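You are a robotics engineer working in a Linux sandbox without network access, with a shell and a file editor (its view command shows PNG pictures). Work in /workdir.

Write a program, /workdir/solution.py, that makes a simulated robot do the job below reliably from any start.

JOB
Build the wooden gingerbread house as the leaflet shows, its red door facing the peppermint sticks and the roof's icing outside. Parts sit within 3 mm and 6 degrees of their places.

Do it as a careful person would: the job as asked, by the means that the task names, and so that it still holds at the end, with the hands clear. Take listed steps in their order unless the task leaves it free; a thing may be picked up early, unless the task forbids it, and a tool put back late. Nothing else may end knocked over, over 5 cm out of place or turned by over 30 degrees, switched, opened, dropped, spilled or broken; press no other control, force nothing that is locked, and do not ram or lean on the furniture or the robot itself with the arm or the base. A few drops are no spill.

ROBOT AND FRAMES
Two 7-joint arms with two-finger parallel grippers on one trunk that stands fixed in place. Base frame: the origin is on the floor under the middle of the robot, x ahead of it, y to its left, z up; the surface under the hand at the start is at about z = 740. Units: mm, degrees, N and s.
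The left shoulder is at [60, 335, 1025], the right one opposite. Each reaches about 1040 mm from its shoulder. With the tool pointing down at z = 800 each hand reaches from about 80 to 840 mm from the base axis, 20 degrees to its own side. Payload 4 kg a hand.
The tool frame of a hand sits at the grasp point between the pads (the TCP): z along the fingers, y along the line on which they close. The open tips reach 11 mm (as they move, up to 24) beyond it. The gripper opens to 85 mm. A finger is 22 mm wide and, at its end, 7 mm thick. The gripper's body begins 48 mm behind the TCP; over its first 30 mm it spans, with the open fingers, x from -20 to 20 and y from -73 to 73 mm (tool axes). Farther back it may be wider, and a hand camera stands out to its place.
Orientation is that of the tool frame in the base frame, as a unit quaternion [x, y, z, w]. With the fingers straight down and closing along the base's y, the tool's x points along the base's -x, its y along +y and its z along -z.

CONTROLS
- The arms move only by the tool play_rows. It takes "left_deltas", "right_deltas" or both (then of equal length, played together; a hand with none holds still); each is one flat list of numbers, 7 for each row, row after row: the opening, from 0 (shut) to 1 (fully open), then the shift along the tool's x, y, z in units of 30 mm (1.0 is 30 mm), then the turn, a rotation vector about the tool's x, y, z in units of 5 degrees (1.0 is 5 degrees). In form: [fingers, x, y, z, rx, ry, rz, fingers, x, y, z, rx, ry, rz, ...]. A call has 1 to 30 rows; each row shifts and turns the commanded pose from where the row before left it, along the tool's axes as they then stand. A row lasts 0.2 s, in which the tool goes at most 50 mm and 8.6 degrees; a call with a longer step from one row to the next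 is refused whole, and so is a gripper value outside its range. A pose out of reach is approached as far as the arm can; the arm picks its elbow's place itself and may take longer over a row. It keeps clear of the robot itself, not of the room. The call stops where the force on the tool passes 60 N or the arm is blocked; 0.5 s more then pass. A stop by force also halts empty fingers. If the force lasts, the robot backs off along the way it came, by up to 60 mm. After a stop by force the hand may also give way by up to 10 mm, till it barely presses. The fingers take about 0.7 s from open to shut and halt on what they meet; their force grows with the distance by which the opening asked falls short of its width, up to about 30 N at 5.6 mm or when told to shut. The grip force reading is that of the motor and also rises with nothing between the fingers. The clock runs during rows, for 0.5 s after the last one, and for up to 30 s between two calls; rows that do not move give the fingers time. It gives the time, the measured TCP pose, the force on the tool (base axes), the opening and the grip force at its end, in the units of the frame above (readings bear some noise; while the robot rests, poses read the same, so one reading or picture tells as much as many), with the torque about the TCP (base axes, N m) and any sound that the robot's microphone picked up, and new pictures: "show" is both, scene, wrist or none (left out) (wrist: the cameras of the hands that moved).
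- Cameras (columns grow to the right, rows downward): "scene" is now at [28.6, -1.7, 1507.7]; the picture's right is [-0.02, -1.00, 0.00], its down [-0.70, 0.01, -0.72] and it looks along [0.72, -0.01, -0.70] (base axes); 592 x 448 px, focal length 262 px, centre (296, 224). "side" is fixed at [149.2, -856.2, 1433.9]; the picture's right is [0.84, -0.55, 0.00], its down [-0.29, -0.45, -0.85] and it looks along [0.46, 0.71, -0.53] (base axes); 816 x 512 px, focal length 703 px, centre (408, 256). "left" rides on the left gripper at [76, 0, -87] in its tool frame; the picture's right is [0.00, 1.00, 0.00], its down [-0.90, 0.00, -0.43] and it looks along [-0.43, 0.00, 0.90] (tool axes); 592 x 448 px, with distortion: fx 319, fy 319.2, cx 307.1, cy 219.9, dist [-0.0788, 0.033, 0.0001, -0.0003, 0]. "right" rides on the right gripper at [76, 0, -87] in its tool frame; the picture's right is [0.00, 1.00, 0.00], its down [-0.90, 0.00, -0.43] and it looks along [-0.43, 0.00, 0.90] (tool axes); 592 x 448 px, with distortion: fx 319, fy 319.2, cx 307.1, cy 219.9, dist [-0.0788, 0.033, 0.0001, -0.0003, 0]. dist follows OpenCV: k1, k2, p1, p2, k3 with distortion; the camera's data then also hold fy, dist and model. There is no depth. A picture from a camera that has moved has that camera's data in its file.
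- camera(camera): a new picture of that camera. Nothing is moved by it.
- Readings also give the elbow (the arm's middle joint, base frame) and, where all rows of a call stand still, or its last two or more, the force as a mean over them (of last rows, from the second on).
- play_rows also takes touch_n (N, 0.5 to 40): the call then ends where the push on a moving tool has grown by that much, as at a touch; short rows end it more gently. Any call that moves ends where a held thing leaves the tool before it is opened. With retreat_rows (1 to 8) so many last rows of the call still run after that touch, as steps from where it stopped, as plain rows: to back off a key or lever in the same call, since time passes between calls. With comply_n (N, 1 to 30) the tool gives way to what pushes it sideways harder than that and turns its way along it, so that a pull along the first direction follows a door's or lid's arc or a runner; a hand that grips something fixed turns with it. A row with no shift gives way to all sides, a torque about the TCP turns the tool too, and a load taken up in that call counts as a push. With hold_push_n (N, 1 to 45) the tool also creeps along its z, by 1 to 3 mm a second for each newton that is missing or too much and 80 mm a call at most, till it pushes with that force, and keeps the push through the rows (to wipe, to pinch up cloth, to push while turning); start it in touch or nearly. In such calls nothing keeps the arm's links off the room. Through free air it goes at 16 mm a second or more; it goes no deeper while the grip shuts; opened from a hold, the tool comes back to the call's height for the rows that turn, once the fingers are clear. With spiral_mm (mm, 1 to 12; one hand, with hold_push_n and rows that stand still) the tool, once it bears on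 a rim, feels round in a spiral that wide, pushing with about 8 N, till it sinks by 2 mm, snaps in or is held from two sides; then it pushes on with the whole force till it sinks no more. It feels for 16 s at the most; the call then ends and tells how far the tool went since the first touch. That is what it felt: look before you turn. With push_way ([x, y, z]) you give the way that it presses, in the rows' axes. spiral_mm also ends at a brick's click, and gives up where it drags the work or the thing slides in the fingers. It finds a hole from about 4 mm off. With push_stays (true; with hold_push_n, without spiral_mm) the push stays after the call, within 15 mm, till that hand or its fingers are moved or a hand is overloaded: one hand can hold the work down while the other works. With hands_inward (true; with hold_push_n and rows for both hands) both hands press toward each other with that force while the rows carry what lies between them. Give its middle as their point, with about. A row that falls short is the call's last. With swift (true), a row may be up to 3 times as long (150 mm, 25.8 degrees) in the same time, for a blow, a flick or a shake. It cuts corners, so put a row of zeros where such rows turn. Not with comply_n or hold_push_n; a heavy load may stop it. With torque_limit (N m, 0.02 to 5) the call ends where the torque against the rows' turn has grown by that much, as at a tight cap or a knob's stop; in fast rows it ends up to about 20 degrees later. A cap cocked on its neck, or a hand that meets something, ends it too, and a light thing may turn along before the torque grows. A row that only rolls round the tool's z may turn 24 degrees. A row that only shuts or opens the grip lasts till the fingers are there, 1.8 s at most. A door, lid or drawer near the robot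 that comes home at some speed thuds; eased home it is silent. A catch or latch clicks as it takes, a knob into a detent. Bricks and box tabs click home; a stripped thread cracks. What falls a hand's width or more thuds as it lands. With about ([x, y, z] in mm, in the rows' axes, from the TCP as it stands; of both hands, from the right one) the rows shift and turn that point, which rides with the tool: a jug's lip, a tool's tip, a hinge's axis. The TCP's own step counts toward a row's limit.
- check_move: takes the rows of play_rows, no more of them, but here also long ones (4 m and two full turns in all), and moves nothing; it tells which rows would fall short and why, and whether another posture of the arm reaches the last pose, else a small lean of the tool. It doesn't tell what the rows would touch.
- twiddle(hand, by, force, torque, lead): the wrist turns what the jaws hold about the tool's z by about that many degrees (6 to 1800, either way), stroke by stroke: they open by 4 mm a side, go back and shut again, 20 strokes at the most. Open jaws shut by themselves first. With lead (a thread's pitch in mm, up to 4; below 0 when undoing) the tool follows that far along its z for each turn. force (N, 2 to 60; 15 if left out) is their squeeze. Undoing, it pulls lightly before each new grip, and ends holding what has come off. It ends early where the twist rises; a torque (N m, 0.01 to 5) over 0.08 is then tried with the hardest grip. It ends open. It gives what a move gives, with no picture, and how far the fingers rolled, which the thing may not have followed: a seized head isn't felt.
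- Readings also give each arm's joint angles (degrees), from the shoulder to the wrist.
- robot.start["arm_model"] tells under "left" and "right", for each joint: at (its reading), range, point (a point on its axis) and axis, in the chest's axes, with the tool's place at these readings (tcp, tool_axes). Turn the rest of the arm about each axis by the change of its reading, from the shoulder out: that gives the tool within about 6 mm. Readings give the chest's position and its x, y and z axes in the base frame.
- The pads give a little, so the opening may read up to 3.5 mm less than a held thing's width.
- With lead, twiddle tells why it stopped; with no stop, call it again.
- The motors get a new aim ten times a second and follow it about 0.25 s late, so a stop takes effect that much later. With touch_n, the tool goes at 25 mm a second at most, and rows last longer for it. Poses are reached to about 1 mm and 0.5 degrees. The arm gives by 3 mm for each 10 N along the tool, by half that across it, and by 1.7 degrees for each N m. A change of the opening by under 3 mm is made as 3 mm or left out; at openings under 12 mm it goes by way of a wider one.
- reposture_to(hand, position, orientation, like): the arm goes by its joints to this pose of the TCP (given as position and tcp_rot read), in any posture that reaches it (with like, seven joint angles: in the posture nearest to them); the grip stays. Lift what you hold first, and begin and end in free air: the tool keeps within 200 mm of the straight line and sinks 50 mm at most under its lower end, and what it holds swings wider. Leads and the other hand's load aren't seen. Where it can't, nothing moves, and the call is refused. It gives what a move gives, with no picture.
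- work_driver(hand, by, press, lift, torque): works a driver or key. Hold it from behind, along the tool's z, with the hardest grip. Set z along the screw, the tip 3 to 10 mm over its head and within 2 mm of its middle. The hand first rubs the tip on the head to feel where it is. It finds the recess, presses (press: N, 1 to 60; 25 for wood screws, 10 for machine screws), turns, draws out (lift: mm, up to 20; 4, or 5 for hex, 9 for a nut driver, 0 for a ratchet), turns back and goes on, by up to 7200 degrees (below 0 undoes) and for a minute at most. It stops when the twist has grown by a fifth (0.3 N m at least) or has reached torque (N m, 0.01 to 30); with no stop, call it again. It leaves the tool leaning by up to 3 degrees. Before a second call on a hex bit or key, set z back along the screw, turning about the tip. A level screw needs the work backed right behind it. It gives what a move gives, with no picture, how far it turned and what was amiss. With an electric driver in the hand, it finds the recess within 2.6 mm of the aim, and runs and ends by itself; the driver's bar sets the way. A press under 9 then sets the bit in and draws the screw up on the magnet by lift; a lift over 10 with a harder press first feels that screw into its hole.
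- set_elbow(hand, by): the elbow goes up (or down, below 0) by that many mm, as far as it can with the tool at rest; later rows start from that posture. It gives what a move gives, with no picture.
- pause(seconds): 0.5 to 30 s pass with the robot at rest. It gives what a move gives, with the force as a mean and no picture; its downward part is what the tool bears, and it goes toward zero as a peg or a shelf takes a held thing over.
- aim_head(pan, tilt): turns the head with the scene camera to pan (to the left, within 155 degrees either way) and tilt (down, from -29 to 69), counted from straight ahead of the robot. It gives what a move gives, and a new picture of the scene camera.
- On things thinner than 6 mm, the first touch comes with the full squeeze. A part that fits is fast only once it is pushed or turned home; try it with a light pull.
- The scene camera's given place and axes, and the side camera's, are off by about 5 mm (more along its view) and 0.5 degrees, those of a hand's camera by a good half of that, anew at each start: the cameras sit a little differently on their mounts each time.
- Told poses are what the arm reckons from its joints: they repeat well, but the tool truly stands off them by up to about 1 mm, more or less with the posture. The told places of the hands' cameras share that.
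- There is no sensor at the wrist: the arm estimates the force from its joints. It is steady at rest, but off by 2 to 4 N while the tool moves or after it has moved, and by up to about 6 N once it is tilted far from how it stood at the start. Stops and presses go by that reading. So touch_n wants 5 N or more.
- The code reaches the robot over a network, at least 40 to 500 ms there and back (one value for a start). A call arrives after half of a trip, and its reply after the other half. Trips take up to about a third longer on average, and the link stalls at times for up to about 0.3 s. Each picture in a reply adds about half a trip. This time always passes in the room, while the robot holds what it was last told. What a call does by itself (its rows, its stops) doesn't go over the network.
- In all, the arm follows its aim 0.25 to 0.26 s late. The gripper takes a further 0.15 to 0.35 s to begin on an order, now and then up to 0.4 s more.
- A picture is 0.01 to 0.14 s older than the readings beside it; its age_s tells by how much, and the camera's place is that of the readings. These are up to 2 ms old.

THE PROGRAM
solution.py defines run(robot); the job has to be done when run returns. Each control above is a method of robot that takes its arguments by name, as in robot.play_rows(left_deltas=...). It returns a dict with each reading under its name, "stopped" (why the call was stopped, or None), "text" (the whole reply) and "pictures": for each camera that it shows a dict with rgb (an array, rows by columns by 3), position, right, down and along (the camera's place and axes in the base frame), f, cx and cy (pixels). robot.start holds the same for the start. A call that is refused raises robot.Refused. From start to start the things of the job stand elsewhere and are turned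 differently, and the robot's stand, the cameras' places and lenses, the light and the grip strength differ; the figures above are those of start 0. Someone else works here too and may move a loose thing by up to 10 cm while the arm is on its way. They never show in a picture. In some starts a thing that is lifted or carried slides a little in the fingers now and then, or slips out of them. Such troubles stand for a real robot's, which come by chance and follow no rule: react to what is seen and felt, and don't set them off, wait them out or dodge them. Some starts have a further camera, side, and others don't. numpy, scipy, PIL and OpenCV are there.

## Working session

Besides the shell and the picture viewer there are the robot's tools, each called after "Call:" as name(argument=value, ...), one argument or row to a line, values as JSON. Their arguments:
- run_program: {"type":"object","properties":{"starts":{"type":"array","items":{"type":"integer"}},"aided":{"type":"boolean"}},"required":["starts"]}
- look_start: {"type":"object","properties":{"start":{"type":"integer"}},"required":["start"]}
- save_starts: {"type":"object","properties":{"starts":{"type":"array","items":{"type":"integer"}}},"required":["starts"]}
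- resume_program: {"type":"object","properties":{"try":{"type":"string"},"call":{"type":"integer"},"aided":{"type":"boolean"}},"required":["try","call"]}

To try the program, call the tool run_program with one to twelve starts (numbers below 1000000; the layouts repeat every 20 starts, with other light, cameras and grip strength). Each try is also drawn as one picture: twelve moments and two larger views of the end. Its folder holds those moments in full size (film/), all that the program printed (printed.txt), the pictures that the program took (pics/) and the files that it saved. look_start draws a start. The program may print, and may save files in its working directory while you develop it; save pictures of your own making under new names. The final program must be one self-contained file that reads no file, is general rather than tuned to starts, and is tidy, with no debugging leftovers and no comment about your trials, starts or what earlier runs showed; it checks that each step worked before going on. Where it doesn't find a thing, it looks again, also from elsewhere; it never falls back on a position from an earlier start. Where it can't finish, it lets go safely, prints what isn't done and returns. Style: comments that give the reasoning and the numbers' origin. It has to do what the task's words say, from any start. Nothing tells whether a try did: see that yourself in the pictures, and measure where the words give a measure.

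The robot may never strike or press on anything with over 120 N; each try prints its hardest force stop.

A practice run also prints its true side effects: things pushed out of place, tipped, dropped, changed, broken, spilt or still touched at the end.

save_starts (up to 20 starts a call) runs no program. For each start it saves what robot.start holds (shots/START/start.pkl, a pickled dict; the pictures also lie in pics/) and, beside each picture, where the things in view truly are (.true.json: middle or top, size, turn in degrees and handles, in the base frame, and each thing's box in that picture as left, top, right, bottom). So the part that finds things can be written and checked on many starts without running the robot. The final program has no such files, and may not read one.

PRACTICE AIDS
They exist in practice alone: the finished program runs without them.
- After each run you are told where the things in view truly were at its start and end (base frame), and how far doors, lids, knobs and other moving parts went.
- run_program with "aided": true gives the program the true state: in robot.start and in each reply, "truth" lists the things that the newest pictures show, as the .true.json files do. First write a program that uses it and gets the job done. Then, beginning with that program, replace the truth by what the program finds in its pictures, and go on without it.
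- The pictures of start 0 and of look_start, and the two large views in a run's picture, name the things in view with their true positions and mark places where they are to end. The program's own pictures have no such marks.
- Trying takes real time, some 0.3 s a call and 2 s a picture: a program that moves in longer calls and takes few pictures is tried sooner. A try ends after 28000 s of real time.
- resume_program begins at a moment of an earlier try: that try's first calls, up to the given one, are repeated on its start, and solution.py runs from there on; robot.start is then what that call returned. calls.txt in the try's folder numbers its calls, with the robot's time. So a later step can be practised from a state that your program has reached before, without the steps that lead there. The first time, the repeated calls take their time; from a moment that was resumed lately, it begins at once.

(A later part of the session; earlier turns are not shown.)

```bash
cd /workdir && cat src/a_geom.py src/b_models.py
```

```text
import contextlib
import functools
import itertools
import typing

import cv2
import numpy as np
from scipy.optimize import least_squares
from scipy.spatial import ConvexHull
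from scipy.spatial.transform import Rotation

# ---------------------------------------------------------------- poses
# A pose is a 4 x 4 matrix; lengths are in mm and angles in degrees.


def vec(*values):
    return np.array(values, float)


def unit(v):
    return v / np.maximum(np.linalg.norm(v, axis=-1, keepdims=True), 1e-9)


def pose(position=(0, 0, 0), rotation=None):
    T = np.eye(4)
    T[:3, 3] = position
    if rotation is not None:
        T[:3, :3] = rotation
    return T


def shift(x=0.0, y=0.0, z=0.0):
    return pose((x, y, z))


def turn(x=0.0, y=0.0, z=0.0):
    """The turn with this rotation vector."""
    return pose(rotation=cv2.Rodrigues(np.radians(vec(x, y, z)))[0])


def step_pose(step):
    """The pose for six numbers: a shift and a rotation vector."""
    return shift(*step[:3]) @ turn(*step[3:])


def pose_step(T):
    return np.r_[T[:3, 3], Rotation.from_matrix(T[:3, :3]).as_rotvec(degrees=True)]


def inverse(T):
    return pose(-T[:3, :3].T @ T[:3, 3], T[:3, :3].T)


def apply(T, points):
    return np.asarray(points) @ T[:3, :3].T + T[:3, 3]


def apart(A, B):
    """How far two poses are apart: mm and degrees."""
    step = pose_step(inverse(A) @ B)
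    return np.linalg.norm(step[:3]), np.linalg.norm(step[3:])


UP = vec(0, 0, 1)
FINGERS_DOWN = turn(y=180)

# ---------------------------------------------------------------- shapes
# The kit's and the gripper's measures were taken from hand-camera pictures. A part's own frame
# has z up and its origin where the part meets the top of its holder; plates are thin along x.

# Colours as a top face shows them, for a camera that shows the snow base as 200, 200, 200.
PAINTS = dict(snow=(200, 200, 200), hole=(85, 85, 85), oak=(172, 134, 96), slot=(60, 45, 30),
              board=(92, 75, 60), table=(96, 70, 54), ginger=(147, 81, 40), icing=(215, 215, 215),
              pane=(210, 165, 65), door=(145, 52, 46), brick=(138, 42, 36), fir=(60, 105, 60),
              red=(177, 62, 56), yellow=(204, 165, 53), green=(78, 128, 83), stripe=(170, 55, 55),
              hand=(45, 45, 50), room=(96, 70, 54))
PAINT = {name: number for number, name in enumerate(PAINTS)}
COLOURS = np.array(list(PAINTS.values()), np.float32)
TAB = 12.0      # every tab, peg and tenon goes this deep into its holder
PLATE = 6.0     # thickness of the plates
TEXELS = 4      # per mm, of the painted faces
SKIN = 4.0


def along(corners, spacing):
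    """Points about `spacing` apart along pairs of corners, and the direction at each."""
    points, ways = [], []
    for a, b in corners:
        count = max(1, int(round(np.linalg.norm(b - a) / spacing)))
        points.append(a + np.outer((np.arange(count) + 0.5) / count, b - a))
        ways.append(np.tile(unit(b - a), (count, 1)))
    return np.vstack(points), np.vstack(ways)


def ring(points):
    return list(zip(points, np.roll(points, -1, 0)))


class Solid:
    """A convex piece, stretched between polygons that have equally many corners."""

    def __init__(self, paint, *polygons):
        polygons = [np.array(p, float) for p in polygons]
        self.paint = PAINT[paint]
        self.corners = np.vstack(polygons)
        self.planes = np.unique(ConvexHull(self.corners).equations.round(5), axis=0)
        self.lines = [line for p in polygons for line in ring(p)]
        self.lines += [line for a, b in zip(polygons, polygons[1:]) for line in zip(a, b)]


def prism(paint, outline, low=-PLATE / 2, high=PLATE / 2):
    """An outline in y and z, drawn out along x."""
    return Solid(paint, *([(x, y, z) for y, z in outline] for x in (low, high)))


def rectangle(left, right, low, high):
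    return np.array([(left, low), (right, low), (right, high), (left, high)], float)


def box(paint, x, y, z):
    return prism(paint, rectangle(*y, *z), *x)


def circle(x, y, radius, sides=16):
    a = np.linspace(0, 2 * np.pi, sides, endpoint=False)
    return np.c_[x + radius * np.cos(a), y + radius * np.sin(a)]


def turned(paint, *levels, sides=16):
    """A round piece about z, from (radius, height) pairs."""
    return Solid(paint, *(np.c_[circle(0, 0, r, sides), np.full(sides, z)] for r, z in levels))


def mirrored(outline):
    return np.array(outline, float) * (-1, 1)


def stroke(line, width):
    """The outline of a line of icing."""
    across = unit(np.gradient(line, axis=0))[:, ::-1] * (-width / 2, width / 2)
    return np.vstack([line + across, (line - across)[::-1]])


class Print:
    """Polygons painted on the face where coordinate `axis` equals `level`."""

    def __init__(self, axis, level, *figures):
        self.axis, self.level = axis, level
        self.others = [k for k in range(3) if k != axis]
        corners = np.vstack([polygon for _, polygon in figures])
        self.low = corners.min(0) - 1
        size = ((corners.max(0) + 1 - self.low) * TEXELS).astype(int)
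        self.texture = np.full(size[::-1], -1, np.int16)
        self.lines = []
        for paint, polygon in figures:
            fine = np.round((polygon - self.low) * TEXELS * 16).astype(np.int32)
            cv2.fillPoly(self.texture, [fine], PAINT[paint], shift=4)
            self.lines += ring(np.insert(np.array(polygon, float), axis, level, 1))

    def paint_over(self, points, paints):
        texel = np.round((points[:, self.others] - self.low) * TEXELS).astype(int)
        on = np.flatnonzero((abs(points[:, self.axis] - self.level) < 0.02) & (texel >= 0).all(1)
                            & (texel < self.texture.shape[::-1]).all(1))
        found = self.texture[texel[on, 1], texel[on, 0]]
        paints[on[found >= 0]] = found[found >= 0]


class Stripes:
    """The two red bands that wind round a peppermint stick."""

    def __init__(self, radius, low, high, period, width, start):
        self.low, self.high, self.period, self.width, self.start = low, high, period, width, start
        z = np.linspace(low, high, 49)
        self.lines = []
        for offset in (0, width, period, period + width):
            a = np.pi * (z - start - offset) / period
            helix = np.c_[radius * np.cos(a), radius * np.sin(a), z]
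            self.lines += zip(helix, helix[1:])

    def paint_over(self, points, paints):
        x, y, z = points.T
        phase = (z - self.start - self.period * np.arctan2(y, x) / np.pi) % self.period
        paints[(phase < self.width) & (z > self.low) & (z < self.high)] = PAINT['stripe']


class Shape:
    """Convex solids with prints on them."""

    def __init__(self, solids, prints=(), spacing=1.5):
        self.solids, self.prints, self.spacing = solids, prints, spacing
        self.corners = np.vstack([s.corners for s in solids])
        self.low, self.high = self.corners.min(0), self.corners.max(0)
        self.middle = (self.low + self.high) / 2
        self.radius = np.linalg.norm(self.corners - self.middle, axis=1).max()

    def edges(self):
        return along([line for piece in (*self.solids, *self.prints) for line in piece.lines], self.spacing)

    def frame(self):
        """Points along the solids' edges: where two convex solids meet, an edge of one is in the other."""
        points = along([line for solid in self.solids for line in solid.lines], max(3, self.radius / 40))[0]
        points = np.vstack([self.corners, points])
        return points[np.unique(np.round(points / 2), axis=0, return_index=True)[1]]

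    def skin(self):
        """Points strewn over the outside, one for each SKIN square mm, with their normals and paints."""
        random = np.random.default_rng(0)
        pieces = []
        for solid in self.solids:
            hull = ConvexHull(solid.corners)
            facets = solid.corners[hull.simplices]
            areas = np.linalg.norm(np.cross(facets[:, 1] - facets[:, 0], facets[:, 2] - facets[:, 0]), axis=1)
            chosen = random.choice(len(areas), int(hull.area / SKIN), p=areas / areas.sum())
            points = (facets[chosen] * random.dirichlet((1, 1, 1), len(chosen))[..., None]).sum(1)
            pieces.append((points, hull.equations[chosen, :3], np.full(len(chosen), solid.paint)))
        points, normals, paints = (np.concatenate(column) for column in zip(*pieces))
        for figure in self.prints:
            figure.paint_over(points, paints)
        outside = random.permutation(np.flatnonzero(self.heights(points + 0.2 * normals) > 0))
        return points[outside], normals[outside], paints[outside]

    def heights(self, points):
        """How far each point is outside (a little too little off corners); below 0 it is inside."""
        return np.min([(s.planes[:, :3] @ points.T + s.planes[:, 3:]).max(0) for s in self.solids], axis=0)

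    def gap(self, points, limit):
        """How near these points come, if nearer than `limit`."""
        reach = max(limit, 0)
        points = points[((points > self.low - reach) & (points < self.high + reach)).all(1)]
        return min(limit, self.heights(points).min()) if len(points) else limit


def tab(width, paint='ginger'):
    """A plate's tab; its end is chamfered by 1 mm."""
    levels = ((1, -TAB), (0, 1 - TAB), (0, 0))
    return Solid(paint, *(np.c_[rectangle(c - PLATE / 2, PLATE / 2 - c, c - width / 2, width / 2 - c), np.full(4, z)]
                          for c, z in levels))


def windows(near, far, low, high):
    """Two windows, one on each side: a white frame with four yellow panes."""
    figures = []
    y, z = (near + far) / 2, (low + high) / 2
    columns, rows = ((near + 2.5, y - 1.2), (y + 1.2, far - 2.5)), ((low + 2.5, z - 1.2), (z + 1.2, high - 2.5))
    for side in (1, -1):
        figures.append(('icing', rectangle(near, far, low, high) * (side, 1)))
        figures += [('pane', rectangle(*ys, *zs) * (side, 1)) for ys in columns for zs in rows]
    return figures


# The roof rests on the gables' slopes, with its lower edge in the corner of their hooks.
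HOOK = vec(64.3, 64.0)
APEX = 118.0
SLOPE = np.degrees(np.arctan2(APEX - HOOK[1], HOOK[0]))
ROOF_LENGTH = 83.0


def gable(with_door):
    hook = [(55.7, 48.2), (76, 65.3), (71.5, 70.1), (55.7, 56.7)]
    solids = [tab(60), prism('ginger', rectangle(-55.7, 55.7, 0, 56.7)), prism('ginger', hook), prism('ginger', mirrored(hook)),
              prism('ginger', [(-55.7, 56.7), (55.7, 56.7), HOOK, (0, APEX), HOOK * (-1, 1)])]
    u, t = np.linspace(-5, 5, 61), np.linspace(0, 2 * np.pi, 32, endpoint=False)
    scallops = stroke(np.c_[9.86 * u, 110.8 - 8.28 * abs(u) - 3.4 * abs(np.sin(np.pi * u))], 2.8)
    heart = 0.67 * np.c_[16 * np.sin(t) ** 3, 13 * np.cos(t) - 5 * np.cos(2 * t) - 2 * np.cos(3 * t) - np.cos(4 * t)] + (0, 80.6)
    icing = [('icing', scallops), ('icing', heart)]
    if with_door:
        arch = [(15.5 * np.cos(a), 38.8 + 15.5 * np.sin(a)) for a in np.linspace(0, np.pi, 9)]
        solids.append(prism('door', [(-15.5, 0), (15.5, 0), *arch], -6, -3))
        return Shape(solids, [Print(0, -3, *icing, *windows(24.5, 45, 24.5, 50.9))])
    return Shape(solids, [Print(0, x, *icing, *windows(8.8, 36.1, 24.5, 50.9)) for x in (-3, 3)])


def wall():
    return Shape([tab(44), prism('ginger', rectangle(-40.9, 40.9, 0, 66))],
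                 [Print(0, x, *windows(6.9, 29.3, 19.1, 46.6)) for x in (-3, 3)])


def tree():
    tiers = ((22.7, 6.2, 9.1, 28.3), (17.7, 28.3, 6.2, 48.4), (12.7, 48.4, 0.2, 71.3))
    return Shape([tab(16), prism('fir', rectangle(-11.8, 11.8, 0, 6.2))]
                 + [prism('fir', [(-a, low), (a, low), (b, high), (-b, high)]) for a, low, b, high in tiers], spacing=1)


def roof():
    """A panel with a notch for the chimney, icing on its front and a batten on its back."""
    top = ROOF_LENGTH - TAB
    u = np.linspace(-3, 3, 61)
    icing = [('icing', stroke(np.c_[19.6 * u, 54.5 - 15.8 * row - 10.2 * abs(np.sin(np.pi * (u + row / 2)))], 2.7))
             for row in range(4)]
    batten = Solid('ginger', *(np.insert(rectangle(-y, y, 23.5, 31.5), 0, x, 1) for x, y in ((3, 41), (8, 38))))
    return Shape([box('ginger', (-3, 3), (-62.3, 62.3), (-TAB, top - 11)), batten]
                 + [box('ginger', (-3, 3), y, (top - 11, top)) for y in ((-62.3, -9.5), (9.5, 62.3))], [Print(0, -3, *icing)])


def chimney():
    """Its underside is cut to straddle the ridge; the tenon goes into the panels' notches."""
    half = [(0, 17.5), (16, 4.5), (16, 47), (0, 47)]
    return Shape([prism('brick', half, -14.8, 14.8), prism('brick', mirrored(half), -14.8, 14.8),
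                  box('brick', (-8, 8), (-7, 7), (-TAB, 17.5)), box('icing', (-15.2, 15.2), (-16.2, 16.2), (47, 51.5))], spacing=1)


def stick():
    return Shape([turned('icing', (5, -TAB), (6, 1 - TAB), (6, 46.5), (5, 47.5))], [Stripes(6, -10, 44, 14, 6.3, 11.7)], 1)


def gumdrop(colour):
    return Shape([turned('oak', (3, -11.5), (4, -10.5), (4, 0)), turned(colour, (11, 0), (10.4, 14), (9, 18.6), (5.5, 20.5))], spacing=1)


def slot(x, y, length_x, length_y):
    return rectangle(x - length_x / 2, x + length_x / 2, y - length_y / 2, y + length_y / 2)


def snow_base():
    holes = [slot(75, 0, 6.8, 60.8), slot(-15, 0, 6.8, 60.8), circle(-80, 0, 4.4)]
    for side in (1, -1):
        holes += [slot(30, 50 * side, 44.8, 6.8), slot(-22, 98 * side, 6.8, 16.8),
                  circle(-47, 32 * side, 6.4), circle(-76, 80 * side, 4.4)]
    return Shape([box('snow', (-100, 100), (-125, 125), (-20, 0))], [Print(2, 0, *(('hole', h) for h in holes))], 2)


def slotted_block(holes):
    return Shape([box('oak', (-125, 125), (-78, 78), (-18, 0))], [Print(2, 0, *(('slot', h) for h in holes))], 2)


def link(a, b, thickness, width):
    """A bar of the finger linkage from joint a to joint b (y, z in the tool's frame)."""
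    way = unit(b - a) * thickness / 2
    across = way[::-1] * (-1, 1)
    return [a - way + across, a - way - across, b + way - across, b + way + across], width / 2


def finger_tip(opening):
    """How far the tips reach beyond the TCP: each finger swings on a link of 57.5 mm."""
    return np.sqrt(57.5 ** 2 - (opening / 2 - 5.7) ** 2) - 33.3


@functools.lru_cache(maxsize=None)
def gripper(opening):
    """The hand in the tool's frame: pads and finger links, then palm, wrist and camera."""
    y, tip = opening / 2, finger_tip(opening)
    knuckle = vec(y + 7.5, tip - 44.5)
    heel = knuckle + (18, -6.5)
    crank = vec(30.6, -83.8)
    swing = np.radians(46) * (1 - opening / 85)
    crank_end = crank + 31.8 * vec(np.cos(swing - 0.13), np.sin(swing - 0.13))
    pieces = [(rectangle(y, y + 6.5, tip - 37.5, tip), 11),
              (rectangle(y + 6.5, y + 10.5, tip - 37.5, tip - 8), 8),
              ([(y + 1.5, tip - 37.5), (y + 10.5, tip - 30), heel + (6, 3), heel + (3, -6), (y + 1.5, tip - 50)], 13.5),
              link(vec(13.2, -77.8), knuckle, 12, 39), link(crank_end, heel, 12, 27), link(crank, crank_end, 14, 27)]
    solids = [prism('hand', np.array(outline, float) * (side, 1), -half, half)
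              for outline, half in pieces for side in (1, -1)]
    solids += [box('hand', (-16, 16), (-24, 24), (-100, -49)), box('hand', (-30, 30), (-38, 38), (-100, -75)),
               turned('hand', (39, -135), (39, -97), sides=10), turned('hand', (48, -340), (48, -135), sides=10),
               box('hand', (-57, -33), (-15, 15), (-122, -80)), box('hand', (30, 83), (-47, 47), (-160, -133)),
               box('hand', (63, 98), (-15, 15), (-118, -88))]
    return Shape(solids, spacing=1)


class Body:
    """A shape that stands somewhere, on its own or on (or in the hand of) another body."""

    def __init__(self, name, shape, local, parent=None):
        self.name, self.shape, self.local, self.parent = name, shape, local, parent

    @property
    def pose(self):
        return self.local if self.parent is None else self.parent.pose @ self.local

    def put(self, T, parent):
        self.parent = parent
        self.local = T if parent is None else inverse(parent.pose) @ T

    @property
    def middle(self):
        return apply(self.pose, self.shape.middle)


def clearance(shape, T, bodies, limit):
    """The least gap, up to `limit`, between a shape at pose T and the bodies; below 0 they overlap."""
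    back = inverse(T)
    for body in bodies:
        relative = back @ body.pose
        middle = apply(relative, body.shape.middle)
        if np.linalg.norm(middle - np.clip(middle, shape.low, shape.high)) < body.shape.radius + max(limit, 0):
            limit = shape.gap(apply(relative, body.shape.frame), limit)
            limit = body.shape.gap(apply(inverse(relative), shape.frame), limit)
    return limit
```

```bash
cd /workdir && cat src/c_vision.py
```

```text
# ---------------------------------------------------------------- seeing

class View:
    """A picture with its camera. The camera's told pose is corrected by `world` and by `mount`."""

    def __init__(self, picture, mount=np.eye(4), white=(200, 200, 200), world=np.eye(4)):
        self.hands = []     # as they stood when it was taken
        axes = np.array([picture[k] for k in ('right', 'down', 'along')], float).T
        self.told = world @ pose(picture['position'], Rotation.from_matrix(axes).as_matrix())
        self.pose = self.told @ mount
        self.focal = vec(picture['f'], picture.get('fy', picture['f']))
        self.centre = vec(picture['cx'], picture['cy']) - PIXEL_CENTRE
        self.dist = np.array(picture.get('dist', np.zeros(5)), float)
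        self.raw = np.asarray(picture['rgb'], np.float32)
        self.rgb = cv2.GaussianBlur(self.raw, (0, 0), 0.6) * (200 / np.array(white, np.float32))
        self.size = np.array(self.rgb.shape[1::-1])

    def distort(self, x, y):
        k1, k2, p1, p2, k3 = self.dist
        r2 = np.minimum(x * x + y * y, 4)
        gain = 1 + r2 * (k1 + r2 * (k2 + r2 * k3))
        return x * gain + 2 * p1 * x * y + p2 * (r2 + 2 * x * x), y * gain + p1 * (r2 + 2 * y * y) + 2 * p2 * x * y

    def project(self, points):
        local = apply(inverse(self.pose), points)
        depth = np.maximum(local[..., 2], 1e-3)
        return np.stack(self.distort(local[..., 0] / depth, local[..., 1] / depth), -1) * self.focal + self.centre

    def rays(self, pixels):
        aim = (pixels - self.centre) / self.focal
        flat = aim.copy()
        for _ in range(6):
            flat += aim - np.stack(self.distort(flat[..., 0], flat[..., 1]), -1)
        return unit(np.concatenate([flat, np.ones_like(flat[..., :1])], -1)) @ self.pose[:3, :3].T

    def shows(self, pixels, margin=2):
        return ((pixels > margin) & (pixels < self.size - 1 - margin)).all(-1)

    def sample(self, pixels, image=None):
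        """The picture's values at these pixels (at most 30000 by 30000 of them)."""
        image = self.rgb if image is None else image
        grid = np.clip(pixels, -10, 5000).astype(np.float32).reshape(len(pixels), -1, 2)
        values = cv2.remap(image, grid, None, cv2.INTER_LINEAR, borderMode=cv2.BORDER_REPLICATE)
        return values.reshape(pixels.shape[:-1] + image.shape[2:])


PIXEL_CENTRE = 0.5


def cast(view, pixels, bodies):
    """What these pixels ought to show: distance, index of the body (or -1), paint and colour."""
    rays = view.rays(pixels)
    distance = np.full(len(rays), 1e5)
    owner = np.full(len(rays), -1)
    paint = np.full(len(rays), PAINT['room'])
    upward = np.ones(len(rays))
    for index, body in enumerate(bodies):
        T, shape = body.pose, body.shape
        eye = apply(inverse(T), view.pose[:3, 3])
        to_middle = body.middle - view.pose[:3, 3]
        beyond = to_middle @ to_middle - shape.radius ** 2
        near = np.flatnonzero(rays @ to_middle > np.sqrt(beyond)) if beyond > 0 else np.arange(len(rays))
        if not len(near):
            continue
        local = rays[near] @ T[:3, :3]
        for solid in shape.solids:
            height = solid.planes[:, :3] @ eye + solid.planes[:, 3]
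            facing = height > 0
            if not facing.any():
                continue
            closing = -solid.planes[:, :3] @ local.T
            entries = height[facing, None] / np.maximum(closing[facing], 1e-9)
            enter = entries.max(0)
            leave = (height[~facing, None] / np.minimum(closing[~facing], -1e-9)).min(0)
            hit = np.flatnonzero((enter < leave) & (enter < distance[near]))
            rows = near[hit]
            distance[rows], owner[rows], paint[rows] = enter[hit], index, solid.paint
            upward[rows] = (solid.planes[facing, :3] @ T[2, :3])[entries[:, hit].argmax(0)]
        if shape.prints:
            hit = np.flatnonzero(owner[near] == index)
            paints = paint[near[hit]]
            for figure in shape.prints:
                figure.paint_over(eye + local[hit] * distance[near[hit], None], paints)
            paint[near[hit]] = paints
    # The light comes from above: upright faces show about 0.6 of a top face's brightness.
    return distance, owner, paint, COLOURS[paint] * (0.62 + 0.38 * np.maximum(upward, -0.5))[:, None]


def tint_first(contrast):
    """Plays down brightness, which shadows change, against tint, which they don't."""
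    return contrast - 0.6 * contrast.mean(-1, keepdims=True)


class Edges:
    """The edges of some bodies that a view ought to show, and the like edges near them in its picture."""

    CANDIDATES = 3

    def __init__(self, view, bodies, scene, reach):
        self.view, scene = view, scene + view.hands
        points = np.vstack([apply(b.pose, b.shape.edges[0]) for b in bodies])
        ways = np.vstack([b.shape.edges[1] @ b.pose[:3, :3].T for b in bodies])
        pixels = view.project(points)
        tangent = view.project(points + ways) - pixels
        distance = np.linalg.norm(points - view.pose[:3, 3], axis=1)
        # Edges that point at the camera tell nothing; of the others, one point in 3 px is enough.
        speed = np.linalg.norm(tangent, axis=1)
        spacing = np.concatenate([np.full(len(b.shape.edges[0]), b.shape.spacing) for b in bodies])
        keep = view.shows(pixels, 4) & (speed * distance > 0.25 * view.focal[0])
        keep &= (np.arange(len(points)) * 0.618034) % 1 < speed * spacing / 3
        keep[keep] = cast(view, pixels[keep], scene)[0] > distance[keep] - 0.3
        points, pixels, normal = points[keep], pixels[keep], unit(tangent[keep])[:, ::-1] * (-1, 1)
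        # Only clean steps count, with one colour for 1.7 px on either side.
        beside = pixels[:, None] + vec(-1.7, -0.4, 0.4, 1.7)[:, None] * normal[:, None]
        _, owner, paint, colour = cast(view, beside.reshape(-1, 2), scene)
        colour = colour.reshape(-1, 4, 3)
        contrast = tint_first((colour[:, 2] - colour[:, 1]) / (colour[:, 2] + colour[:, 1]))
        wider = tint_first((colour[:, 3] - colour[:, 0]) / (colour[:, 3] + colour[:, 0]))
        strength = np.linalg.norm(contrast, axis=1)
        keep = (strength > 0.1) & (np.linalg.norm(wider - contrast, axis=1) < 0.5 * strength)
        keep &= (paint.reshape(-1, 4) != PAINT['hand']).all(1)      # the hands are modelled too roughly
        self.points, self.pixels, self.normal = points[keep], pixels[keep], normal[keep]
        self.count = keep.sum()
        self.found = self.merit = np.zeros((0, self.CANDIDATES))
        if self.count:
            self.search(contrast[keep], reach)

    def search(self, contrast, reach):
        """Looks across each edge, `reach` px either way, for steps of the expected colour."""
        across = np.arange(-reach - 2, reach + 2.1, 0.5)
        line = self.pixels[:, None] + across[:, None] * self.normal[:, None]
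        tangent = self.normal[:, None, ::-1] * (1, -1)
        profile = sum(self.view.sample(line + k * tangent) for k in (-1.2, 0, 1.2)) / 3
        before, after = profile[:, :-6], profile[:, 6:]
        strength = np.linalg.norm(contrast, axis=1, keepdims=True)
        seen = tint_first((after - before) / (after + before + 16))
        agreeing = (seen * contrast[:, None]).sum(2) / strength
        merit = np.clip(agreeing / np.minimum(0.5 * strength, 0.15), 0, 1) * (agreeing / (np.linalg.norm(seen, axis=2) + 0.01)) ** 2
        level = (after + before).mean(1) + 16
        slope = ((profile[:, 5:-1] - profile[:, 1:-5]) * (tint_first(contrast) / level)[:, None]).sum(2)
        left, middle, right = slope[:, :-2], slope[:, 1:-1], slope[:, 2:]
        merit = np.where((middle > left) & (middle >= right) & (merit[:, 1:-1] > 0.25), merit[:, 1:-1], 0)
        place = across[4:-4] + 0.25 * (left - right) / np.minimum(left + right - 2 * middle, -1e-9)
        best = np.argsort(-merit * (1 - 0.3 * abs(across[4:-4]) / reach), axis=1)[:, :self.CANDIDATES]
        self.found, self.merit = np.take_along_axis(place, best, 1), np.take_along_axis(merit, best, 1)

    def rates(self, frame):
        """How many px each edge moves across itself per mm and degree of a step in `frame`."""
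        moved = (apply(frame @ step_pose(step) @ inverse(frame), self.points) for step in np.eye(6) * 0.02)
        return np.stack([((self.view.project(p) - self.pixels) * self.normal).sum(1) / 0.02 for p in moved], 1)


class Fit:
    """Moves a body, with what rides on it, till its edges lie on those in the pictures.

    `doubt` is how far off it may be (mm and degrees, along and about the axes of `frame`).
    Afterwards `match` is the share of its edges that were found within a pixel, `count` their
    number, `step` the move and `information` the inverse covariance that the pictures alone give.
    """

    NOISE = 1.0     # px; about three times the scatter, as neighbours on an edge err alike

    def __init__(self, body, views, scene, doubt, frame=None, riders=(), reaches=(6, 3)):
        start = body.pose
        frame = start if frame is None else frame
        prior = np.diag(1 / np.array(doubt, float) ** 2)
        self.step, self.match, self.count, self.information = np.zeros(6), 0.0, 0, np.zeros((6, 6))
        for reach in reaches:
            self.edges = [Edges(view, [body, *riders], scene, reach) for view in views]
            self.count = sum(e.count for e in self.edges)
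            if self.count < 8:
                self.match = 0.0
                break
            rates = np.vstack([e.rates(frame @ step_pose(self.step)) for e in self.edges])
            found = np.vstack([e.found for e in self.edges])
            merit = np.vstack([e.merit for e in self.edges])
            self.step = self.step + self.solve(rates, found, merit, prior, reach)
            body.put(frame @ step_pose(self.step) @ inverse(frame) @ start, body.parent)

    def solve(self, rates, found, merit, prior, reach):
        """Weighted least squares, in which each edge's pull narrows on its nearest candidate."""
        change = np.zeros(6)
        for width in np.r_[np.geomspace(0.7 * reach, 0.6, 10), 0.6, 0.6]:
            miss = found - (rates @ change)[:, None]
            like = merit * np.exp(-0.5 * (miss / width) ** 2)
            share = like / (like.sum(1, keepdims=True) + 0.15)
            weight = 1 / max(self.NOISE, width) ** 2
            self.information = weight * (rates.T * share.sum(1)) @ rates
            change = np.linalg.solve(self.information + prior, weight * rates.T @ (share * found).sum(1) - prior @ self.step)
        self.match = ((merit > 0) & (abs(miss) < 1)).any(1).mean()
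        return change


def sweep(view, body, riders, span, turns, step):
    """Slides and turns a flat holder to where the picture is most like it; gives the likeness (-1 to 1).

    The pattern is the holder with its parts and a 25 mm rim of the board, as this view would show them.
    """
    T, shape = body.pose, body.shape
    rim = [np.linspace(low - 25, high + 25, 24) for low, high in zip(shape.low[:2], shape.high[:2])]
    pixels = view.project(apply(T, [(x, y, 0) for x in rim[0] for y in rim[1]]))
    ground = Body('ground', Shape([box('board', (-400, 400), (-400, 400), (-30, shape.low[2]))]), T)
    distance, owner, _, colour = cast(view, pixels, [ground, body, *riders])
    points = apply(inverse(T), view.pose[:3, 3] + view.rays(pixels) * distance[:, None])[owner >= 0]
    pattern = tint_first(np.log(colour[owner >= 0]))
    blur = 0.4 * step * view.focal[0] / np.linalg.norm(T[:3, 3] - view.pose[:3, 3])
    image = tint_first(np.log(cv2.GaussianBlur(view.rgb, (0, 0), blur) + 10))
    grid = np.stack(np.meshgrid(*(np.arange(0, n, 4.0) for n in view.size)), -1)
    free = (cast(view, grid.reshape(-1, 2), view.hands)[1] < 0).reshape(grid.shape[:2]).astype(np.float32)
    offsets = np.arange(-span, span + 0.1, step)
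    offsets = np.array([(x, y, 0) for x in offsets for y in offsets])
    best = -1.0
    for yaw in turns:
        at = view.project(apply(T @ turn(z=yaw), points) + offsets[:, None])
        weight = (view.shows(at) * view.sample(at / 4, free))[..., None]
        total = weight.sum(1, keepdims=True) + 1
        seen = view.sample(at, image)
        seen, expected = (c - (c * weight).sum(1, keepdims=True) / total for c in (seen, pattern))
        likeness = (weight * seen * expected).sum((1, 2)) / np.sqrt(
            (weight * seen ** 2).sum((1, 2)) * (weight * expected ** 2).sum((1, 2)) + 1e-6)
        likeness *= np.minimum(1, total[:, 0, 0] / (0.45 * len(points)))
        if likeness.max() > best:
            best = likeness.max()
            body.put(pose(offsets[likeness.argmax()]) @ T @ turn(z=yaw), None)
    return best


class Evidence:
    """How much likelier each pixel of a view is under each of a part's paints than under the known scene."""

    def __init__(self, view, part, scene):
        self.view = view
        grid = np.stack(np.meshgrid(*(np.arange(0, n, 2.0) for n in view.size)), -1)
        expected = cast(view, grid.reshape(-1, 2), scene + view.hands)
        depth, _, paint, colour = (column.reshape(grid.shape[:2] + column.shape[1:]) for column in expected)
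        mute = np.isin(paint, (PAINT['hand'], PAINT['room']))
        self.depth = np.where(cv2.dilate(mute.astype(np.uint8), np.ones((5, 5))), 0, depth)
        rgb = view.rgb[::2, ::2]
        # The known scene gets the benefit of a few pixels' doubt, and any pixel may be some unknown thing.
        known = np.max([self.likelihood(rgb, np.roll(colour, (a, b), (0, 1)), 0.05) for a in (-1, 0, 1) for b in (-1, 0, 1)], 0)
        known = np.maximum(known, -3)
        # A stick's white sides take on the tint of what is near; it is then known by its stripes.
        least = -2.5
        if part.kind == 'stick':
            unexpected = self.stripiness(rgb) - cv2.dilate(self.stripiness(colour), np.ones((3, 3)))
            least = np.clip(unexpected / 0.012 - 2.5, least, 2)
        self.gains = np.zeros((len(PAINTS), *known.shape), np.float32)
        for number in np.unique(part.shape.skin[2]):
            gain = np.maximum(self.likelihood(rgb, 0.9 * COLOURS[number], 0.08) - known, least)
            self.gains[number] = cv2.GaussianBlur(gain, (0, 0), 0.6)

    @staticmethod
    def stripiness(rgb):
        redness = np.log((rgb[..., 0] + 30) / (rgb[..., 1] + 30))
        return cv2.GaussianBlur(abs(redness - cv2.GaussianBlur(redness, (0, 0), 1.5)), (0, 0), 1)

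    @staticmethod
    def likelihood(rgb, colour, spread):
        """As a logarithm. Tint keeps within `spread` but for the grain; shadows change brightness by some 50 %."""
        size = np.linalg.norm(rgb, axis=-1) + 1
        tint = np.linalg.norm(unit(rgb) - unit(colour), axis=-1) / (spread + 2 / size)
        light = np.log(size / np.linalg.norm(colour, axis=-1) / 0.75) / 0.55
        return -0.5 * (tint ** 2 + light ** 2)

    def gain(self, points, paints, normals=None):
        """The gain at these points, 0 where they would be hidden; with normals, weighted by the pixels they cover."""
        pixels = self.view.project(points)
        column, row = np.moveaxis(np.clip(pixels / 2 + 0.5, 0, self.view.size // 2 - 1).astype(int), -1, 0)
        way = self.view.pose[:3, 3] - points
        distance = np.sqrt(np.einsum('...i,...i', way, way))
        gain = (self.view.shows(pixels) & (distance < self.depth[row, column] + 3)) * self.gains[paints, row, column]
        if normals is None:
            return gain
        return gain * np.maximum(np.einsum('...i,...i', way, normals), 0) / distance * (300 / np.maximum(distance, 100)) ** 2


class Search:
    """Looks in some views for a part that may lie anyhow: poses climb at random toward covering the most evidence."""

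    def __init__(self, part, views, scene):
        self.shape, self.random = part.shape, np.random.default_rng(len(views))
        self.evidence = [Evidence(view, part, scene) for view in views]

    def scores(self, middles, turns, count):
        points, normals, paints = (column[:count] for column in self.shape.skin)
        matrices = turns.as_matrix().transpose(0, 2, 1)
        points, normals = (points - self.shape.middle) @ matrices + middles[:, None], normals @ matrices
        return np.mean([evidence.gain(points, paints, normals).mean(1) for evidence in self.evidence], 0)

    def climb(self, middles, turns, keep, count, stride, swing):
        """Climbs from the best `keep` poses, judged by `count` points; gives them back with their scores."""
        best = self.scores(middles, turns, count)
        order = np.argsort(-best)[:keep]
        middles, turns, best = middles[order], turns[order], best[order]
        for _ in range(24):
            scale = self.random.uniform(0.2, 1, (len(best), 1))
            moved = middles + scale * self.random.normal(0, stride * self.shape.radius, middles.shape)
            swung = Rotation.from_rotvec(scale * self.random.normal(0, swing, middles.shape), degrees=True) * turns
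            tried = self.scores(moved, swung, count)
            better = tried > best
            middles[better], turns[better], best[better] = moved[better], swung[better], tried[better]
        return middles, turns, best

    def poses(self, cells):
        """Likely poses of the part, somewhere among these points, the best first."""
        paints = np.unique(self.shape.skin[2])
        votes = sum(np.max([evidence.gain(cells, paint) for paint in paints], 0) for evidence in self.evidence)
        votes = np.maximum(votes, 0.01) ** 4
        middles = cells[self.random.choice(len(cells), 2000, p=votes / votes.sum())]
        turns = Rotation.random(len(middles), random_state=self.random)
        for keep, count, stride, swing in ((700, 60, 0.2, 30), (300, 120, 0.15, 20), (80, 250, 0.08, 10), (20, 500, 0.04, 5)):
            middles, turns, best = self.climb(middles, turns, keep, count, stride, swing)
        # The parts look much alike when turned over or round, so the best pose is tried in all those ways, and upright.
        first = best.argmax()
        over = Rotation.from_euler('zx', list(itertools.product(range(0, 360, 90), range(0, 360, 30))), degrees=True)
        upright = Rotation.from_euler('z', range(0, 360, 30), degrees=True)
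        turns = Rotation.concatenate([turns[first] * over, upright, turns])
        middles = np.vstack([np.tile(middles[first], (len(over) + len(upright), 1)), middles])
        for count, stride, swing in ((250, 0.1, 3), (500, 0.04, 2)):
            middles, turns, best = self.climb(middles, turns, len(middles), count, stride, swing)
        return [pose(middles[k], turns[k].as_matrix()) @ pose(-self.shape.middle)
                for k in np.argsort(-best) if best[k] >= best.max() - 0.45 * abs(best.max())]


def best_fit(part, views, scene, trials):
    """Fits the part from each trial pose that is unlike those before, and leaves it where most edges are explained."""
    fits, tried = [], []
    for T in trials:
        turns = (0, 180) if part.kind == 'stick' else part.turns
        if len(tried) < 25 and not any(mm < 12 and degrees < 15 for U in tried for yaw in turns
                                       for mm, degrees in [apart(T @ turn(z=yaw), U)]):
            tried.append(T)
            part.put(T, part.parent)
            fit = Fit(part, views, scene, (3, 3, 3, 5, 5, 5), T @ pose(part.shape.middle), reaches=(10, 6, 3))
            fits.append((fit.count * (fit.match - 0.45), fit, part.pose))
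    _, fit, T = max(fits, key=lambda entry: entry[0])
    part.put(T, part.parent)
    return fit


def locate(part, views, scene, cells):
    """Puts the part where the views show it, among these points, and gives the fit."""
    others = [body for body in scene if body is not part]
    best_fit(part, views, others + [part], Search(part, views, others).poses(cells))
    middle = pose(part.shape.middle * (0, 1, 1))
    flips = (turn(), turn(x=180), turn(y=180), turn(z=180))
    return best_fit(part, views, others + [part], [part.pose @ middle @ flip @ inverse(middle) for flip in flips])
```

```bash
cd /workdir && cat src/d_kit.py src/e_arm.py
```

```text
# ---------------------------------------------------------------- the kit

BASE_Z = 774.0      # first guess of the base's top: table 740, pastry board 14, base 20
HOUSE_X = 30.0      # the middle of the house, on the base


class Part(Body):
    """A part of the house. It starts at `seat` on its block; `place` is its pose on the base."""

    def __init__(self, name, kind, shape, block, seat, place):
        super().__init__(name, shape, seat, block)
        self.kind, self.block, self.seat, self.place = kind, block, seat, place
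        self.is_round = kind in ('stick', 'gumdrop')
        # The turns about its own upright after which it looks the same.
        self.turns = range(0, 360, 15) if self.is_round else (0,) if kind == 'roof' or 'door' in name else (0, 180)
        self.state = 'waiting'      # then held and placed; after a fall, lost and then loose
        self.is_pinpointed = False  # while loose: seen closely, and not touched since
        self.troubles = 0

    def off(self, home):
        """How far its middle is from where it would be at this pose, and how far it is turned: mm and degrees."""
        mm = np.linalg.norm(self.middle - apply(home, self.shape.middle))
        if self.is_round:
            upright = self.pose[:3, 2] @ home[:3, 2]
            return mm, np.degrees(np.arccos(min(1, abs(upright) if self.kind == 'stick' else upright)))
        return mm, min(apart(self.pose, home @ turn(z=yaw))[1] for yaw in self.turns)


def roof_place(side, slope=SLOPE):
    """A roof panel with its foot in the hooks of one side (1 is the left), at this slope."""
    return (shift(HOUSE_X, side * HOOK[0], HOOK[1]) @ turn(z=-90 * side) @ turn(y=90 - SLOPE)
            @ shift(z=PLATE * np.sin(np.radians(slope - SLOPE))) @ turn(y=SLOPE - slope) @ shift(-PLATE / 2, 0, TAB))


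class Kit:
    """The base, the two slotted blocks and the parts, in the order of the leaflet's steps.

    The base's x axis points from the sticks' holes to the house, so the door looks along -x.
    `where` is the base's pose; the blocks' poses are first guesses, which the pictures then correct.
    """

    def __init__(self, where):
        self.base = Body('snow base', snow_base(), where)
        self.board = Body('board', Shape([box('board', (-160, 160), (-380, 380), (-14, 0))]), where @ shift(10, 0, -20))
        self.table = Body('table', Shape([box('table', (-210, 600), (-1500, 630), (-40, 0))]), shift(z=-14), self.board)
        # The leaflet leans back somewhere behind the board; the hands keep out of all that space.
        self.backdrop = Body('backdrop', Shape([Solid('room', *([(220, y, 0), (280, y, 260), (500, y, 260), (500, y, 0)]
                                                               for y in (-900, 150)))]), np.eye(4), self.board)
        left = Body('left block', slotted_block(
            [slot(x, 0, 6.8, width) for x, width in ((105, 60.8), (55, 60.8), (5, 44.8), (-45, 44.8))]
            + [slot(-100, y, 6.8, 16.8) for y in (-40, 40)]), where @ shift(10, 250, -2))
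        right = Body('right block', slotted_block(
            [slot(105, 0, 6.8, 125.8), slot(55, 0, 6.8, 125.8), slot(-5, 0, 16.8, 14.8)]
            + [circle(-45, y, 6.4) for y in (-55, 55)] + [circle(-100, y, 4.4) for y in (-55, 0, 55)]), where @ shift(10, -250, -2))
        self.blocks = dict(left=left, right=right)
        self.holders = [self.base, left, right]
        self.parts = [
            Part('window gable', 'gable', gable(False), left, shift(105), shift(75)),
            Part('door gable', 'gable', gable(True), left, shift(55), shift(-15)),
            Part('right wall', 'wall', wall(), left, shift(5), shift(HOUSE_X, -50) @ turn(z=-90)),
            Part('left wall', 'wall', wall(), left, shift(-45), shift(HOUSE_X, 50) @ turn(z=-90)),
            Part('right roof panel', 'roof', roof(), right, shift(55), roof_place(-1)),
            Part('left roof panel', 'roof', roof(), right, shift(105), roof_place(1)),
            Part('chimney', 'chimney', chimney(), right, shift(-5), shift(HOUSE_X, 0, 108.5)),
            Part('left stick', 'stick', stick(), right, shift(-45, 55), shift(-47, 32)),
            Part('right stick', 'stick', stick(), right, shift(-45, -55), shift(-47, -32)),
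            Part('left tree', 'tree', tree(), left, shift(-100, -40), shift(-22, 98)),
            Part('right tree', 'tree', tree(), left, shift(-100, 40), shift(-22, -98)),
            Part('red gumdrop', 'gumdrop', gumdrop('red'), right, shift(-100, -55), shift(-76, 80)),
            Part('yellow gumdrop', 'gumdrop', gumdrop('yellow'), right, shift(-100, 55), shift(-80, 0)),
            Part('green gumdrop', 'gumdrop', gumdrop('green'), right, shift(-100, 0), shift(-76, -80))]

    def on(self, holder):
        return [part for part in self.parts if part.parent is holder]

    @property
    def bodies(self):
        return [self.table, self.backdrop, self.board, *self.holders, *(part for part in self.parts if part.state != 'lost')]




# ---------------------------------------------------------------- grasps

class Grasp(typing.NamedTuple):
    """The tool's pose in a part's frame, the opening to come with, and the width between the pads."""
    pose: np.ndarray
    opening: float
    width: float
    for_placing: bool = False


def placing_grasps(part, side):
    """How the hand of this side holds a part to place it: from above, in each of its like turns."""
    height, aside, tilt, opening, width = dict(
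        gable=(98, 0, 0, 32, 6), wall=(58, 0, 0, 26, 6), tree=(58, 0, 0, 26, 6),
        roof=(66, 22, 0, 26, 6),            # beside the notch
        chimney=(50, 0, 0, 50, 30),
        stick=(50, 7, -14, 30, 12),         # for these the hand leans back from the roof's overhang
        gumdrop=(30.5, 4, -12, 36, 21))[part.kind]
    return [Grasp(shift(z=height) @ turn(z=yaw + 90 * side) @ FINGERS_DOWN @ turn(y=tilt) @ shift(aside), opening, width, True)
            for yaw in part.turns]


def pinches(part):
    """Where a part has two parallel faces: a pose midway between them, with y across them, and their distance."""
    across = dict(x=turn(z=90), y=turn(), z=turn(x=90))
    listed = dict(
        gable=[(0, 0, -6, 'y', 60)],
        wall=[(0, 0, -6, 'y', 44), (0, 0, 27, 'z', 78), (0, 30, 33, 'z', 66), (0, -30, 33, 'z', 66), (0, 0, 22, 'y', 81.8)],
        tree=[(0, 0, -6, 'y', 16), (0, 0, 0, 'y', 23.6)],
        roof=[(5.5, y, 27.5, 'z', 8) for y in (-25, 0, 25)] + [(0, y, 29.5, 'z', 83) for y in (-45, -24, 24, 45)] + [(0, 0, 24, 'z', 72)],
        chimney=[(0, 0, -4, 'x', 16), (0, 0, -4, 'y', 14), (0, 0, 30, 'x', 29.6), (0, 0, 24, 'y', 32), (0, 0, 19.75, 'z', 63.5)],
        stick=[(0, 0, z, 'y', 12) for z in (-4, 8, 24, 40)] + [(0, 0, 17.75, 'z', 59.5)],
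        gumdrop=[(0, 0, -6, 'y', 8), (0, 0, 7, 'y', 21.5), (0, 0, 4.5, 'z', 32)])[part.kind]
    if part.kind in ('gable', 'wall', 'tree', 'roof'):
        listed += [(0, y, z, 'x', PLATE) for y in range(-54, 55, 18) for z in range(-4, 110, 18)
                   if (part.shape.heights(np.insert(circle(y, z, 4, 4), 0, 0, 1)) < 0).all()]
    spins = [0]
    if part.is_round:       # level across it as it lies, a little off that, and square to it
        spins = np.degrees(np.arctan2(part.pose[2, 1], part.pose[2, 0])) + vec(0, 20, -20, 90)
    return [(turn(z=spin) @ shift(x, y, z) @ across[axis], width) for x, y, z, axis, width in listed
            for spin in (spins if axis == 'y' else spins[:1])]


def shallow_grasps(part):
    """Tool poses all round each pinch, with the fingertips only just at it, and the pinch's width."""
    return [(middle @ turn(y=angle) @ shift(aside, 0, -finger_tip(width)), width) for middle, width in pinches(part)
            for angle in range(0, 360, 15) for aside in ((0,) if width == PLATE else (0, -6.5, 6.5, -9, 9))]


def hold(part, tool, width):
    """How many square mm of the part both pads would bear on; 0 if the fingers would meet it elsewhere first."""
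    pad = np.mgrid[-10:11:2, 0:1, -36.5:0:1.5].reshape(3, -1).T + (0, 0, finger_tip(width))
    area = 3 * np.all([part.shape.heights(apply(tool, pad + (0, side * (width / 2 - 0.8), 0))) < 0 for side in (1, -1)], 0).sum()
    free = area and clearance(gripper(round(width + 4)), tool @ shift(z=finger_tip(width) - finger_tip(width + 4)),
                              [Body(part.name, part.shape, np.eye(4))], 2) > 1.1
    return area * free


def way_out(part, grasp):
    """The first move with a part that was loose: back the way the hand came, or out of a hole that it stands in."""
    way = part.pose[:3, 2] if grasp.for_placing else -(part.pose @ grasp.pose)[:3, 2]
    return way * (22 if way[2] > 0.95 else 50)


def room_between(first, second):
    """The gap between two hands, while the second comes to take a part from the first and the first then leaves."""
    holder = [Body('hand', gripper(round(first.opening)), first.pose)]
    return min(clearance(gripper(round(opening)), second.pose @ shift(z=-back), holder, 12)
               for opening, back in ((second.width, 0), (second.opening, 0), (second.opening, 20)))


def takeovers(part, grasp, side):
    """The placing grasps with which the hand of this side can take the part from this grasp, the roomiest first."""
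    rated = [(room_between(grasp, other), other) for other in placing_grasps(part, side)[::2 if part.is_round else 1]]
    return [other for room, other in sorted(rated, key=lambda entry: -entry[0]) if room > 3]


def stopgaps(part, grasp, side):
    """Grasps with which the other hand can hold the part meanwhile, so that the hand of this side can take it anew."""
    options = [Grasp(tool @ shift(z=8) @ turn(z=roll), min(85, width + 16), width) for tool, width in shallow_grasps(part)
               for roll in (0, 180) if width < 70 and -0.6 < tool[:3, 2] @ grasp.pose[:3, 2] < 0.1 and -0.1 < tool[2, 2] < 0.6]
    rated = sorted(((hold(part, option.pose, option.width), option) for option in options), key=lambda entry: -entry[0])
    found = (option for area, option in rated if area > 30 and room_between(grasp, option) > 5 and takeovers(part, option, side))
    return list(itertools.islice(found, 4))


# ---------------------------------------------------------------- moving

class Trouble(Exception):
    """A step didn't go as planned; the caller looks again and decides what to do."""


class Failure(Exception):
    """The job can't be finished."""


def hand_pose(position, yaw, lean=(0, 0)):
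    """Fingers down, turned by `yaw` about the vertical, then leaned by a level rotation vector."""
    return pose(position) @ turn(*lean) @ turn(z=yaw) @ FINGERS_DOWN


class Arm:
    """One arm with its gripper and its camera."""

    # A posture well inside all joint ranges, elbow up and outward (the two arms read alike
    # in mirrored postures). With the elbow straight up the arm may flip over at its shoulder.
    POSTURE = [-15.0, 38.0, -55.0, 95.0, 32.0, 65.0, 55.0]
    # The camera in the tool's frame, as the robot's description gives it.
    CAMERA = shift(76.2, 0, -86.9) @ turn(y=-25.45) @ turn(z=90)

    def __init__(self, robot, name):
        self.robot, self.name = robot, name
        self.side = 1 if name == 'left' else -1
        self.hand = Body('hand', gripper(85), np.eye(4))
        # Corrections: of the arm's base, of the camera's mount and colours, and of the tool's told position.
        self.world, self.mount, self.white, self.offset = np.eye(4), np.eye(4), vec(200, 200, 200), np.zeros(3)
        self.load = self.grasp = None
        self.is_wound_up = True     # its joints may be far from POSTURE
        self.read(robot.start)
        self.opening = self.width

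    @property
    def at(self):
        return self.hand.local

    def read(self, reply):
        self.width = reply[self.name + '_grip_width']
        self.joints = np.array(reply[self.name + '_joint angles'])
        self.hand.local = self.world @ pose(self.offset + reply[self.name + '_position'],
                                            Rotation.from_quat(reply[self.name + '_tcp_rot']).as_matrix())
        self.hand.shape = gripper(int(np.clip(round(self.width), 0, 85)))
        if self.load and self.width < self.grasp.width - 4:      # the pads give by up to 3.5 mm
            part, self.load = self.load, None
            part.put(part.pose, None)
            part.state = 'lost'
            raise Trouble('the %s slipped out of the fingers' % part.name)
        return reply

    def rows(self, waypoints, step, swing):
        """Rows along straight lines through the waypoints, and the pose after each row.

        They count from the measured pose, so whatever the tool lags behind its aim is made up for.
        """
        rows, poses, last = [], [], self.at
        for goal in waypoints:
            way, about = goal[:3, 3] - last[:3, 3], pose_step(inverse(last) @ goal)[3:]
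            count = int(max(1, np.ceil(np.linalg.norm(way) / step), np.ceil(np.linalg.norm(about) / swing)))
            for _ in range(count):
                move = last[:3, :3].T @ way / count
                rows.append([min(1, self.opening / 85), *(move / 30), *(about / count / 5)])
                last = last @ step_pose(np.r_[move, about / count])
                poses.append(last)
        return rows, poses

    def deltas(self, rows):
        return {self.name + '_deltas': [float(value) for row in rows for value in row]}

    def can_follow(self, waypoints, then=()):
        rows, _ = self.rows([*waypoints[::-(len(waypoints) // 12 + 1)][::-1], *then], 400, 80)
        return 'would fall short' not in self.robot.check_move(**self.deltas(rows[:30]))['text']

    def move(self, *waypoints, step=40.0, swing=8.0, touch=None):
        """Goes through the waypoints. With `touch` (N) it stops at a touch and then gives True."""
        rows, poses = self.rows(waypoints, step, swing)
        options = dict(touch_n=touch) if touch else {}
        for first in range(0, len(rows), 30):
            stopped = self.read(self.robot.play_rows(**self.deltas(rows[first:first + 30]), **options))['stopped']
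            self.is_wound_up |= self.joints[1] < 12
            if stopped and "row's line" in stopped:
                return True
            mm, degrees = apart(self.at, poses[first:first + 30][-1])
            if stopped or mm > 15 or degrees > 5:
                raise Trouble(stopped or 'the %s hand fell short of its aim' % self.name)
        return False

    def grip(self, opening):
        self.opening = opening
        self.move(self.at)

    def reposture(self, goal):
        self.read(self.robot.reposture_to(hand=self.name, position=goal[:3, 3].tolist(), like=self.POSTURE,
                                          orientation=Rotation.from_matrix(goal[:3, :3]).as_quat().tolist()))
        self.is_wound_up = False

    def look(self):
        """A picture, once the arm has stopped creeping. The camera's told pose repeats to 0.1 mm
        in any posture and the tool's only to 1 mm, so the tool's pose is taken from the camera's."""
        self.read(self.robot.pause(seconds=0.5))
        view = View(self.robot.camera(camera=self.name)['pictures'][self.name], self.mount, self.white, self.world)
        tool = view.told @ inverse(self.CAMERA)
        self.offset = self.offset + tool[:3, 3] - self.at[:3, 3]
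        self.hand.local = tool
        return view

    def yaw_and_lean(self, T):
        """The arguments of hand_pose for T. The last joint can't pass its stop, which it meets when the
        hand is turned some 35 degrees inward from yaw 0, so yaw counts on from there."""
        axis = np.cross(-UP, T[:3, 2])
        lean = unit(axis) * np.degrees(np.arctan2(np.linalg.norm(axis), -T[2, 2]))
        level = turn(*-lean) @ T @ FINGERS_DOWN
        yaw = np.degrees(np.arctan2(level[1, 0], level[0, 0]))
        return self.side * ((self.side * yaw + 40) % 360 - 40), lean[:2]

    def between(self, A, B, mm=400, degrees=30):
        """Poses from A to B, at most so far apart, that turn the way which the last joint allows."""
        (yaw_a, lean_a), (yaw_b, lean_b) = self.yaw_and_lean(A), self.yaw_and_lean(B)
        way = B[:3, 3] - A[:3, 3]
        count = int(max(np.linalg.norm(way) / mm, np.linalg.norm([yaw_b - yaw_a, *(lean_b - lean_a)]) / degrees)) + 1
        return [hand_pose(A[:3, 3] + s * way, yaw_a + s * (yaw_b - yaw_a), lean_a + s * (lean_b - lean_a))
                for s in np.arange(count + 1) / count]


def calibrate(arm, base, sightings):
    """Finds how a hand's camera sits on its mount, and with that where the base is.

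    The base stands level and still while the hand turns and leans over it. A sighting is a view,
    the base's pose as fitted to that view alone, and the fit's information.
    """
    start = base.pose
    unseen = np.diag([0.15 ** 2] * 3 + [0.04 ** 2] * 3)     # scatter of the told camera poses

    def misses(x):
        out = [x[:3] / 4, x[3:6] / 0.4, pose_step(start @ step_pose(x[6:]))[3:5] / 0.02]
        for view, seen, information in sightings:
            expected = view.pose @ inverse(view.told @ step_pose(x[:6])) @ start @ step_pose(x[6:])
            root = np.linalg.cholesky(np.linalg.inv(information + np.eye(6) * 1e-3) + unseen)
            out.append(np.linalg.solve(root, pose_step(inverse(seen) @ expected)))
        return np.concatenate(out)

    x = least_squares(misses, np.zeros(12), loss='soft_l1').x
    arm.mount = step_pose(x[:6])
    base.put(start @ step_pose(x[6:]), None)
    return abs(misses(x)[8:]).max()
```

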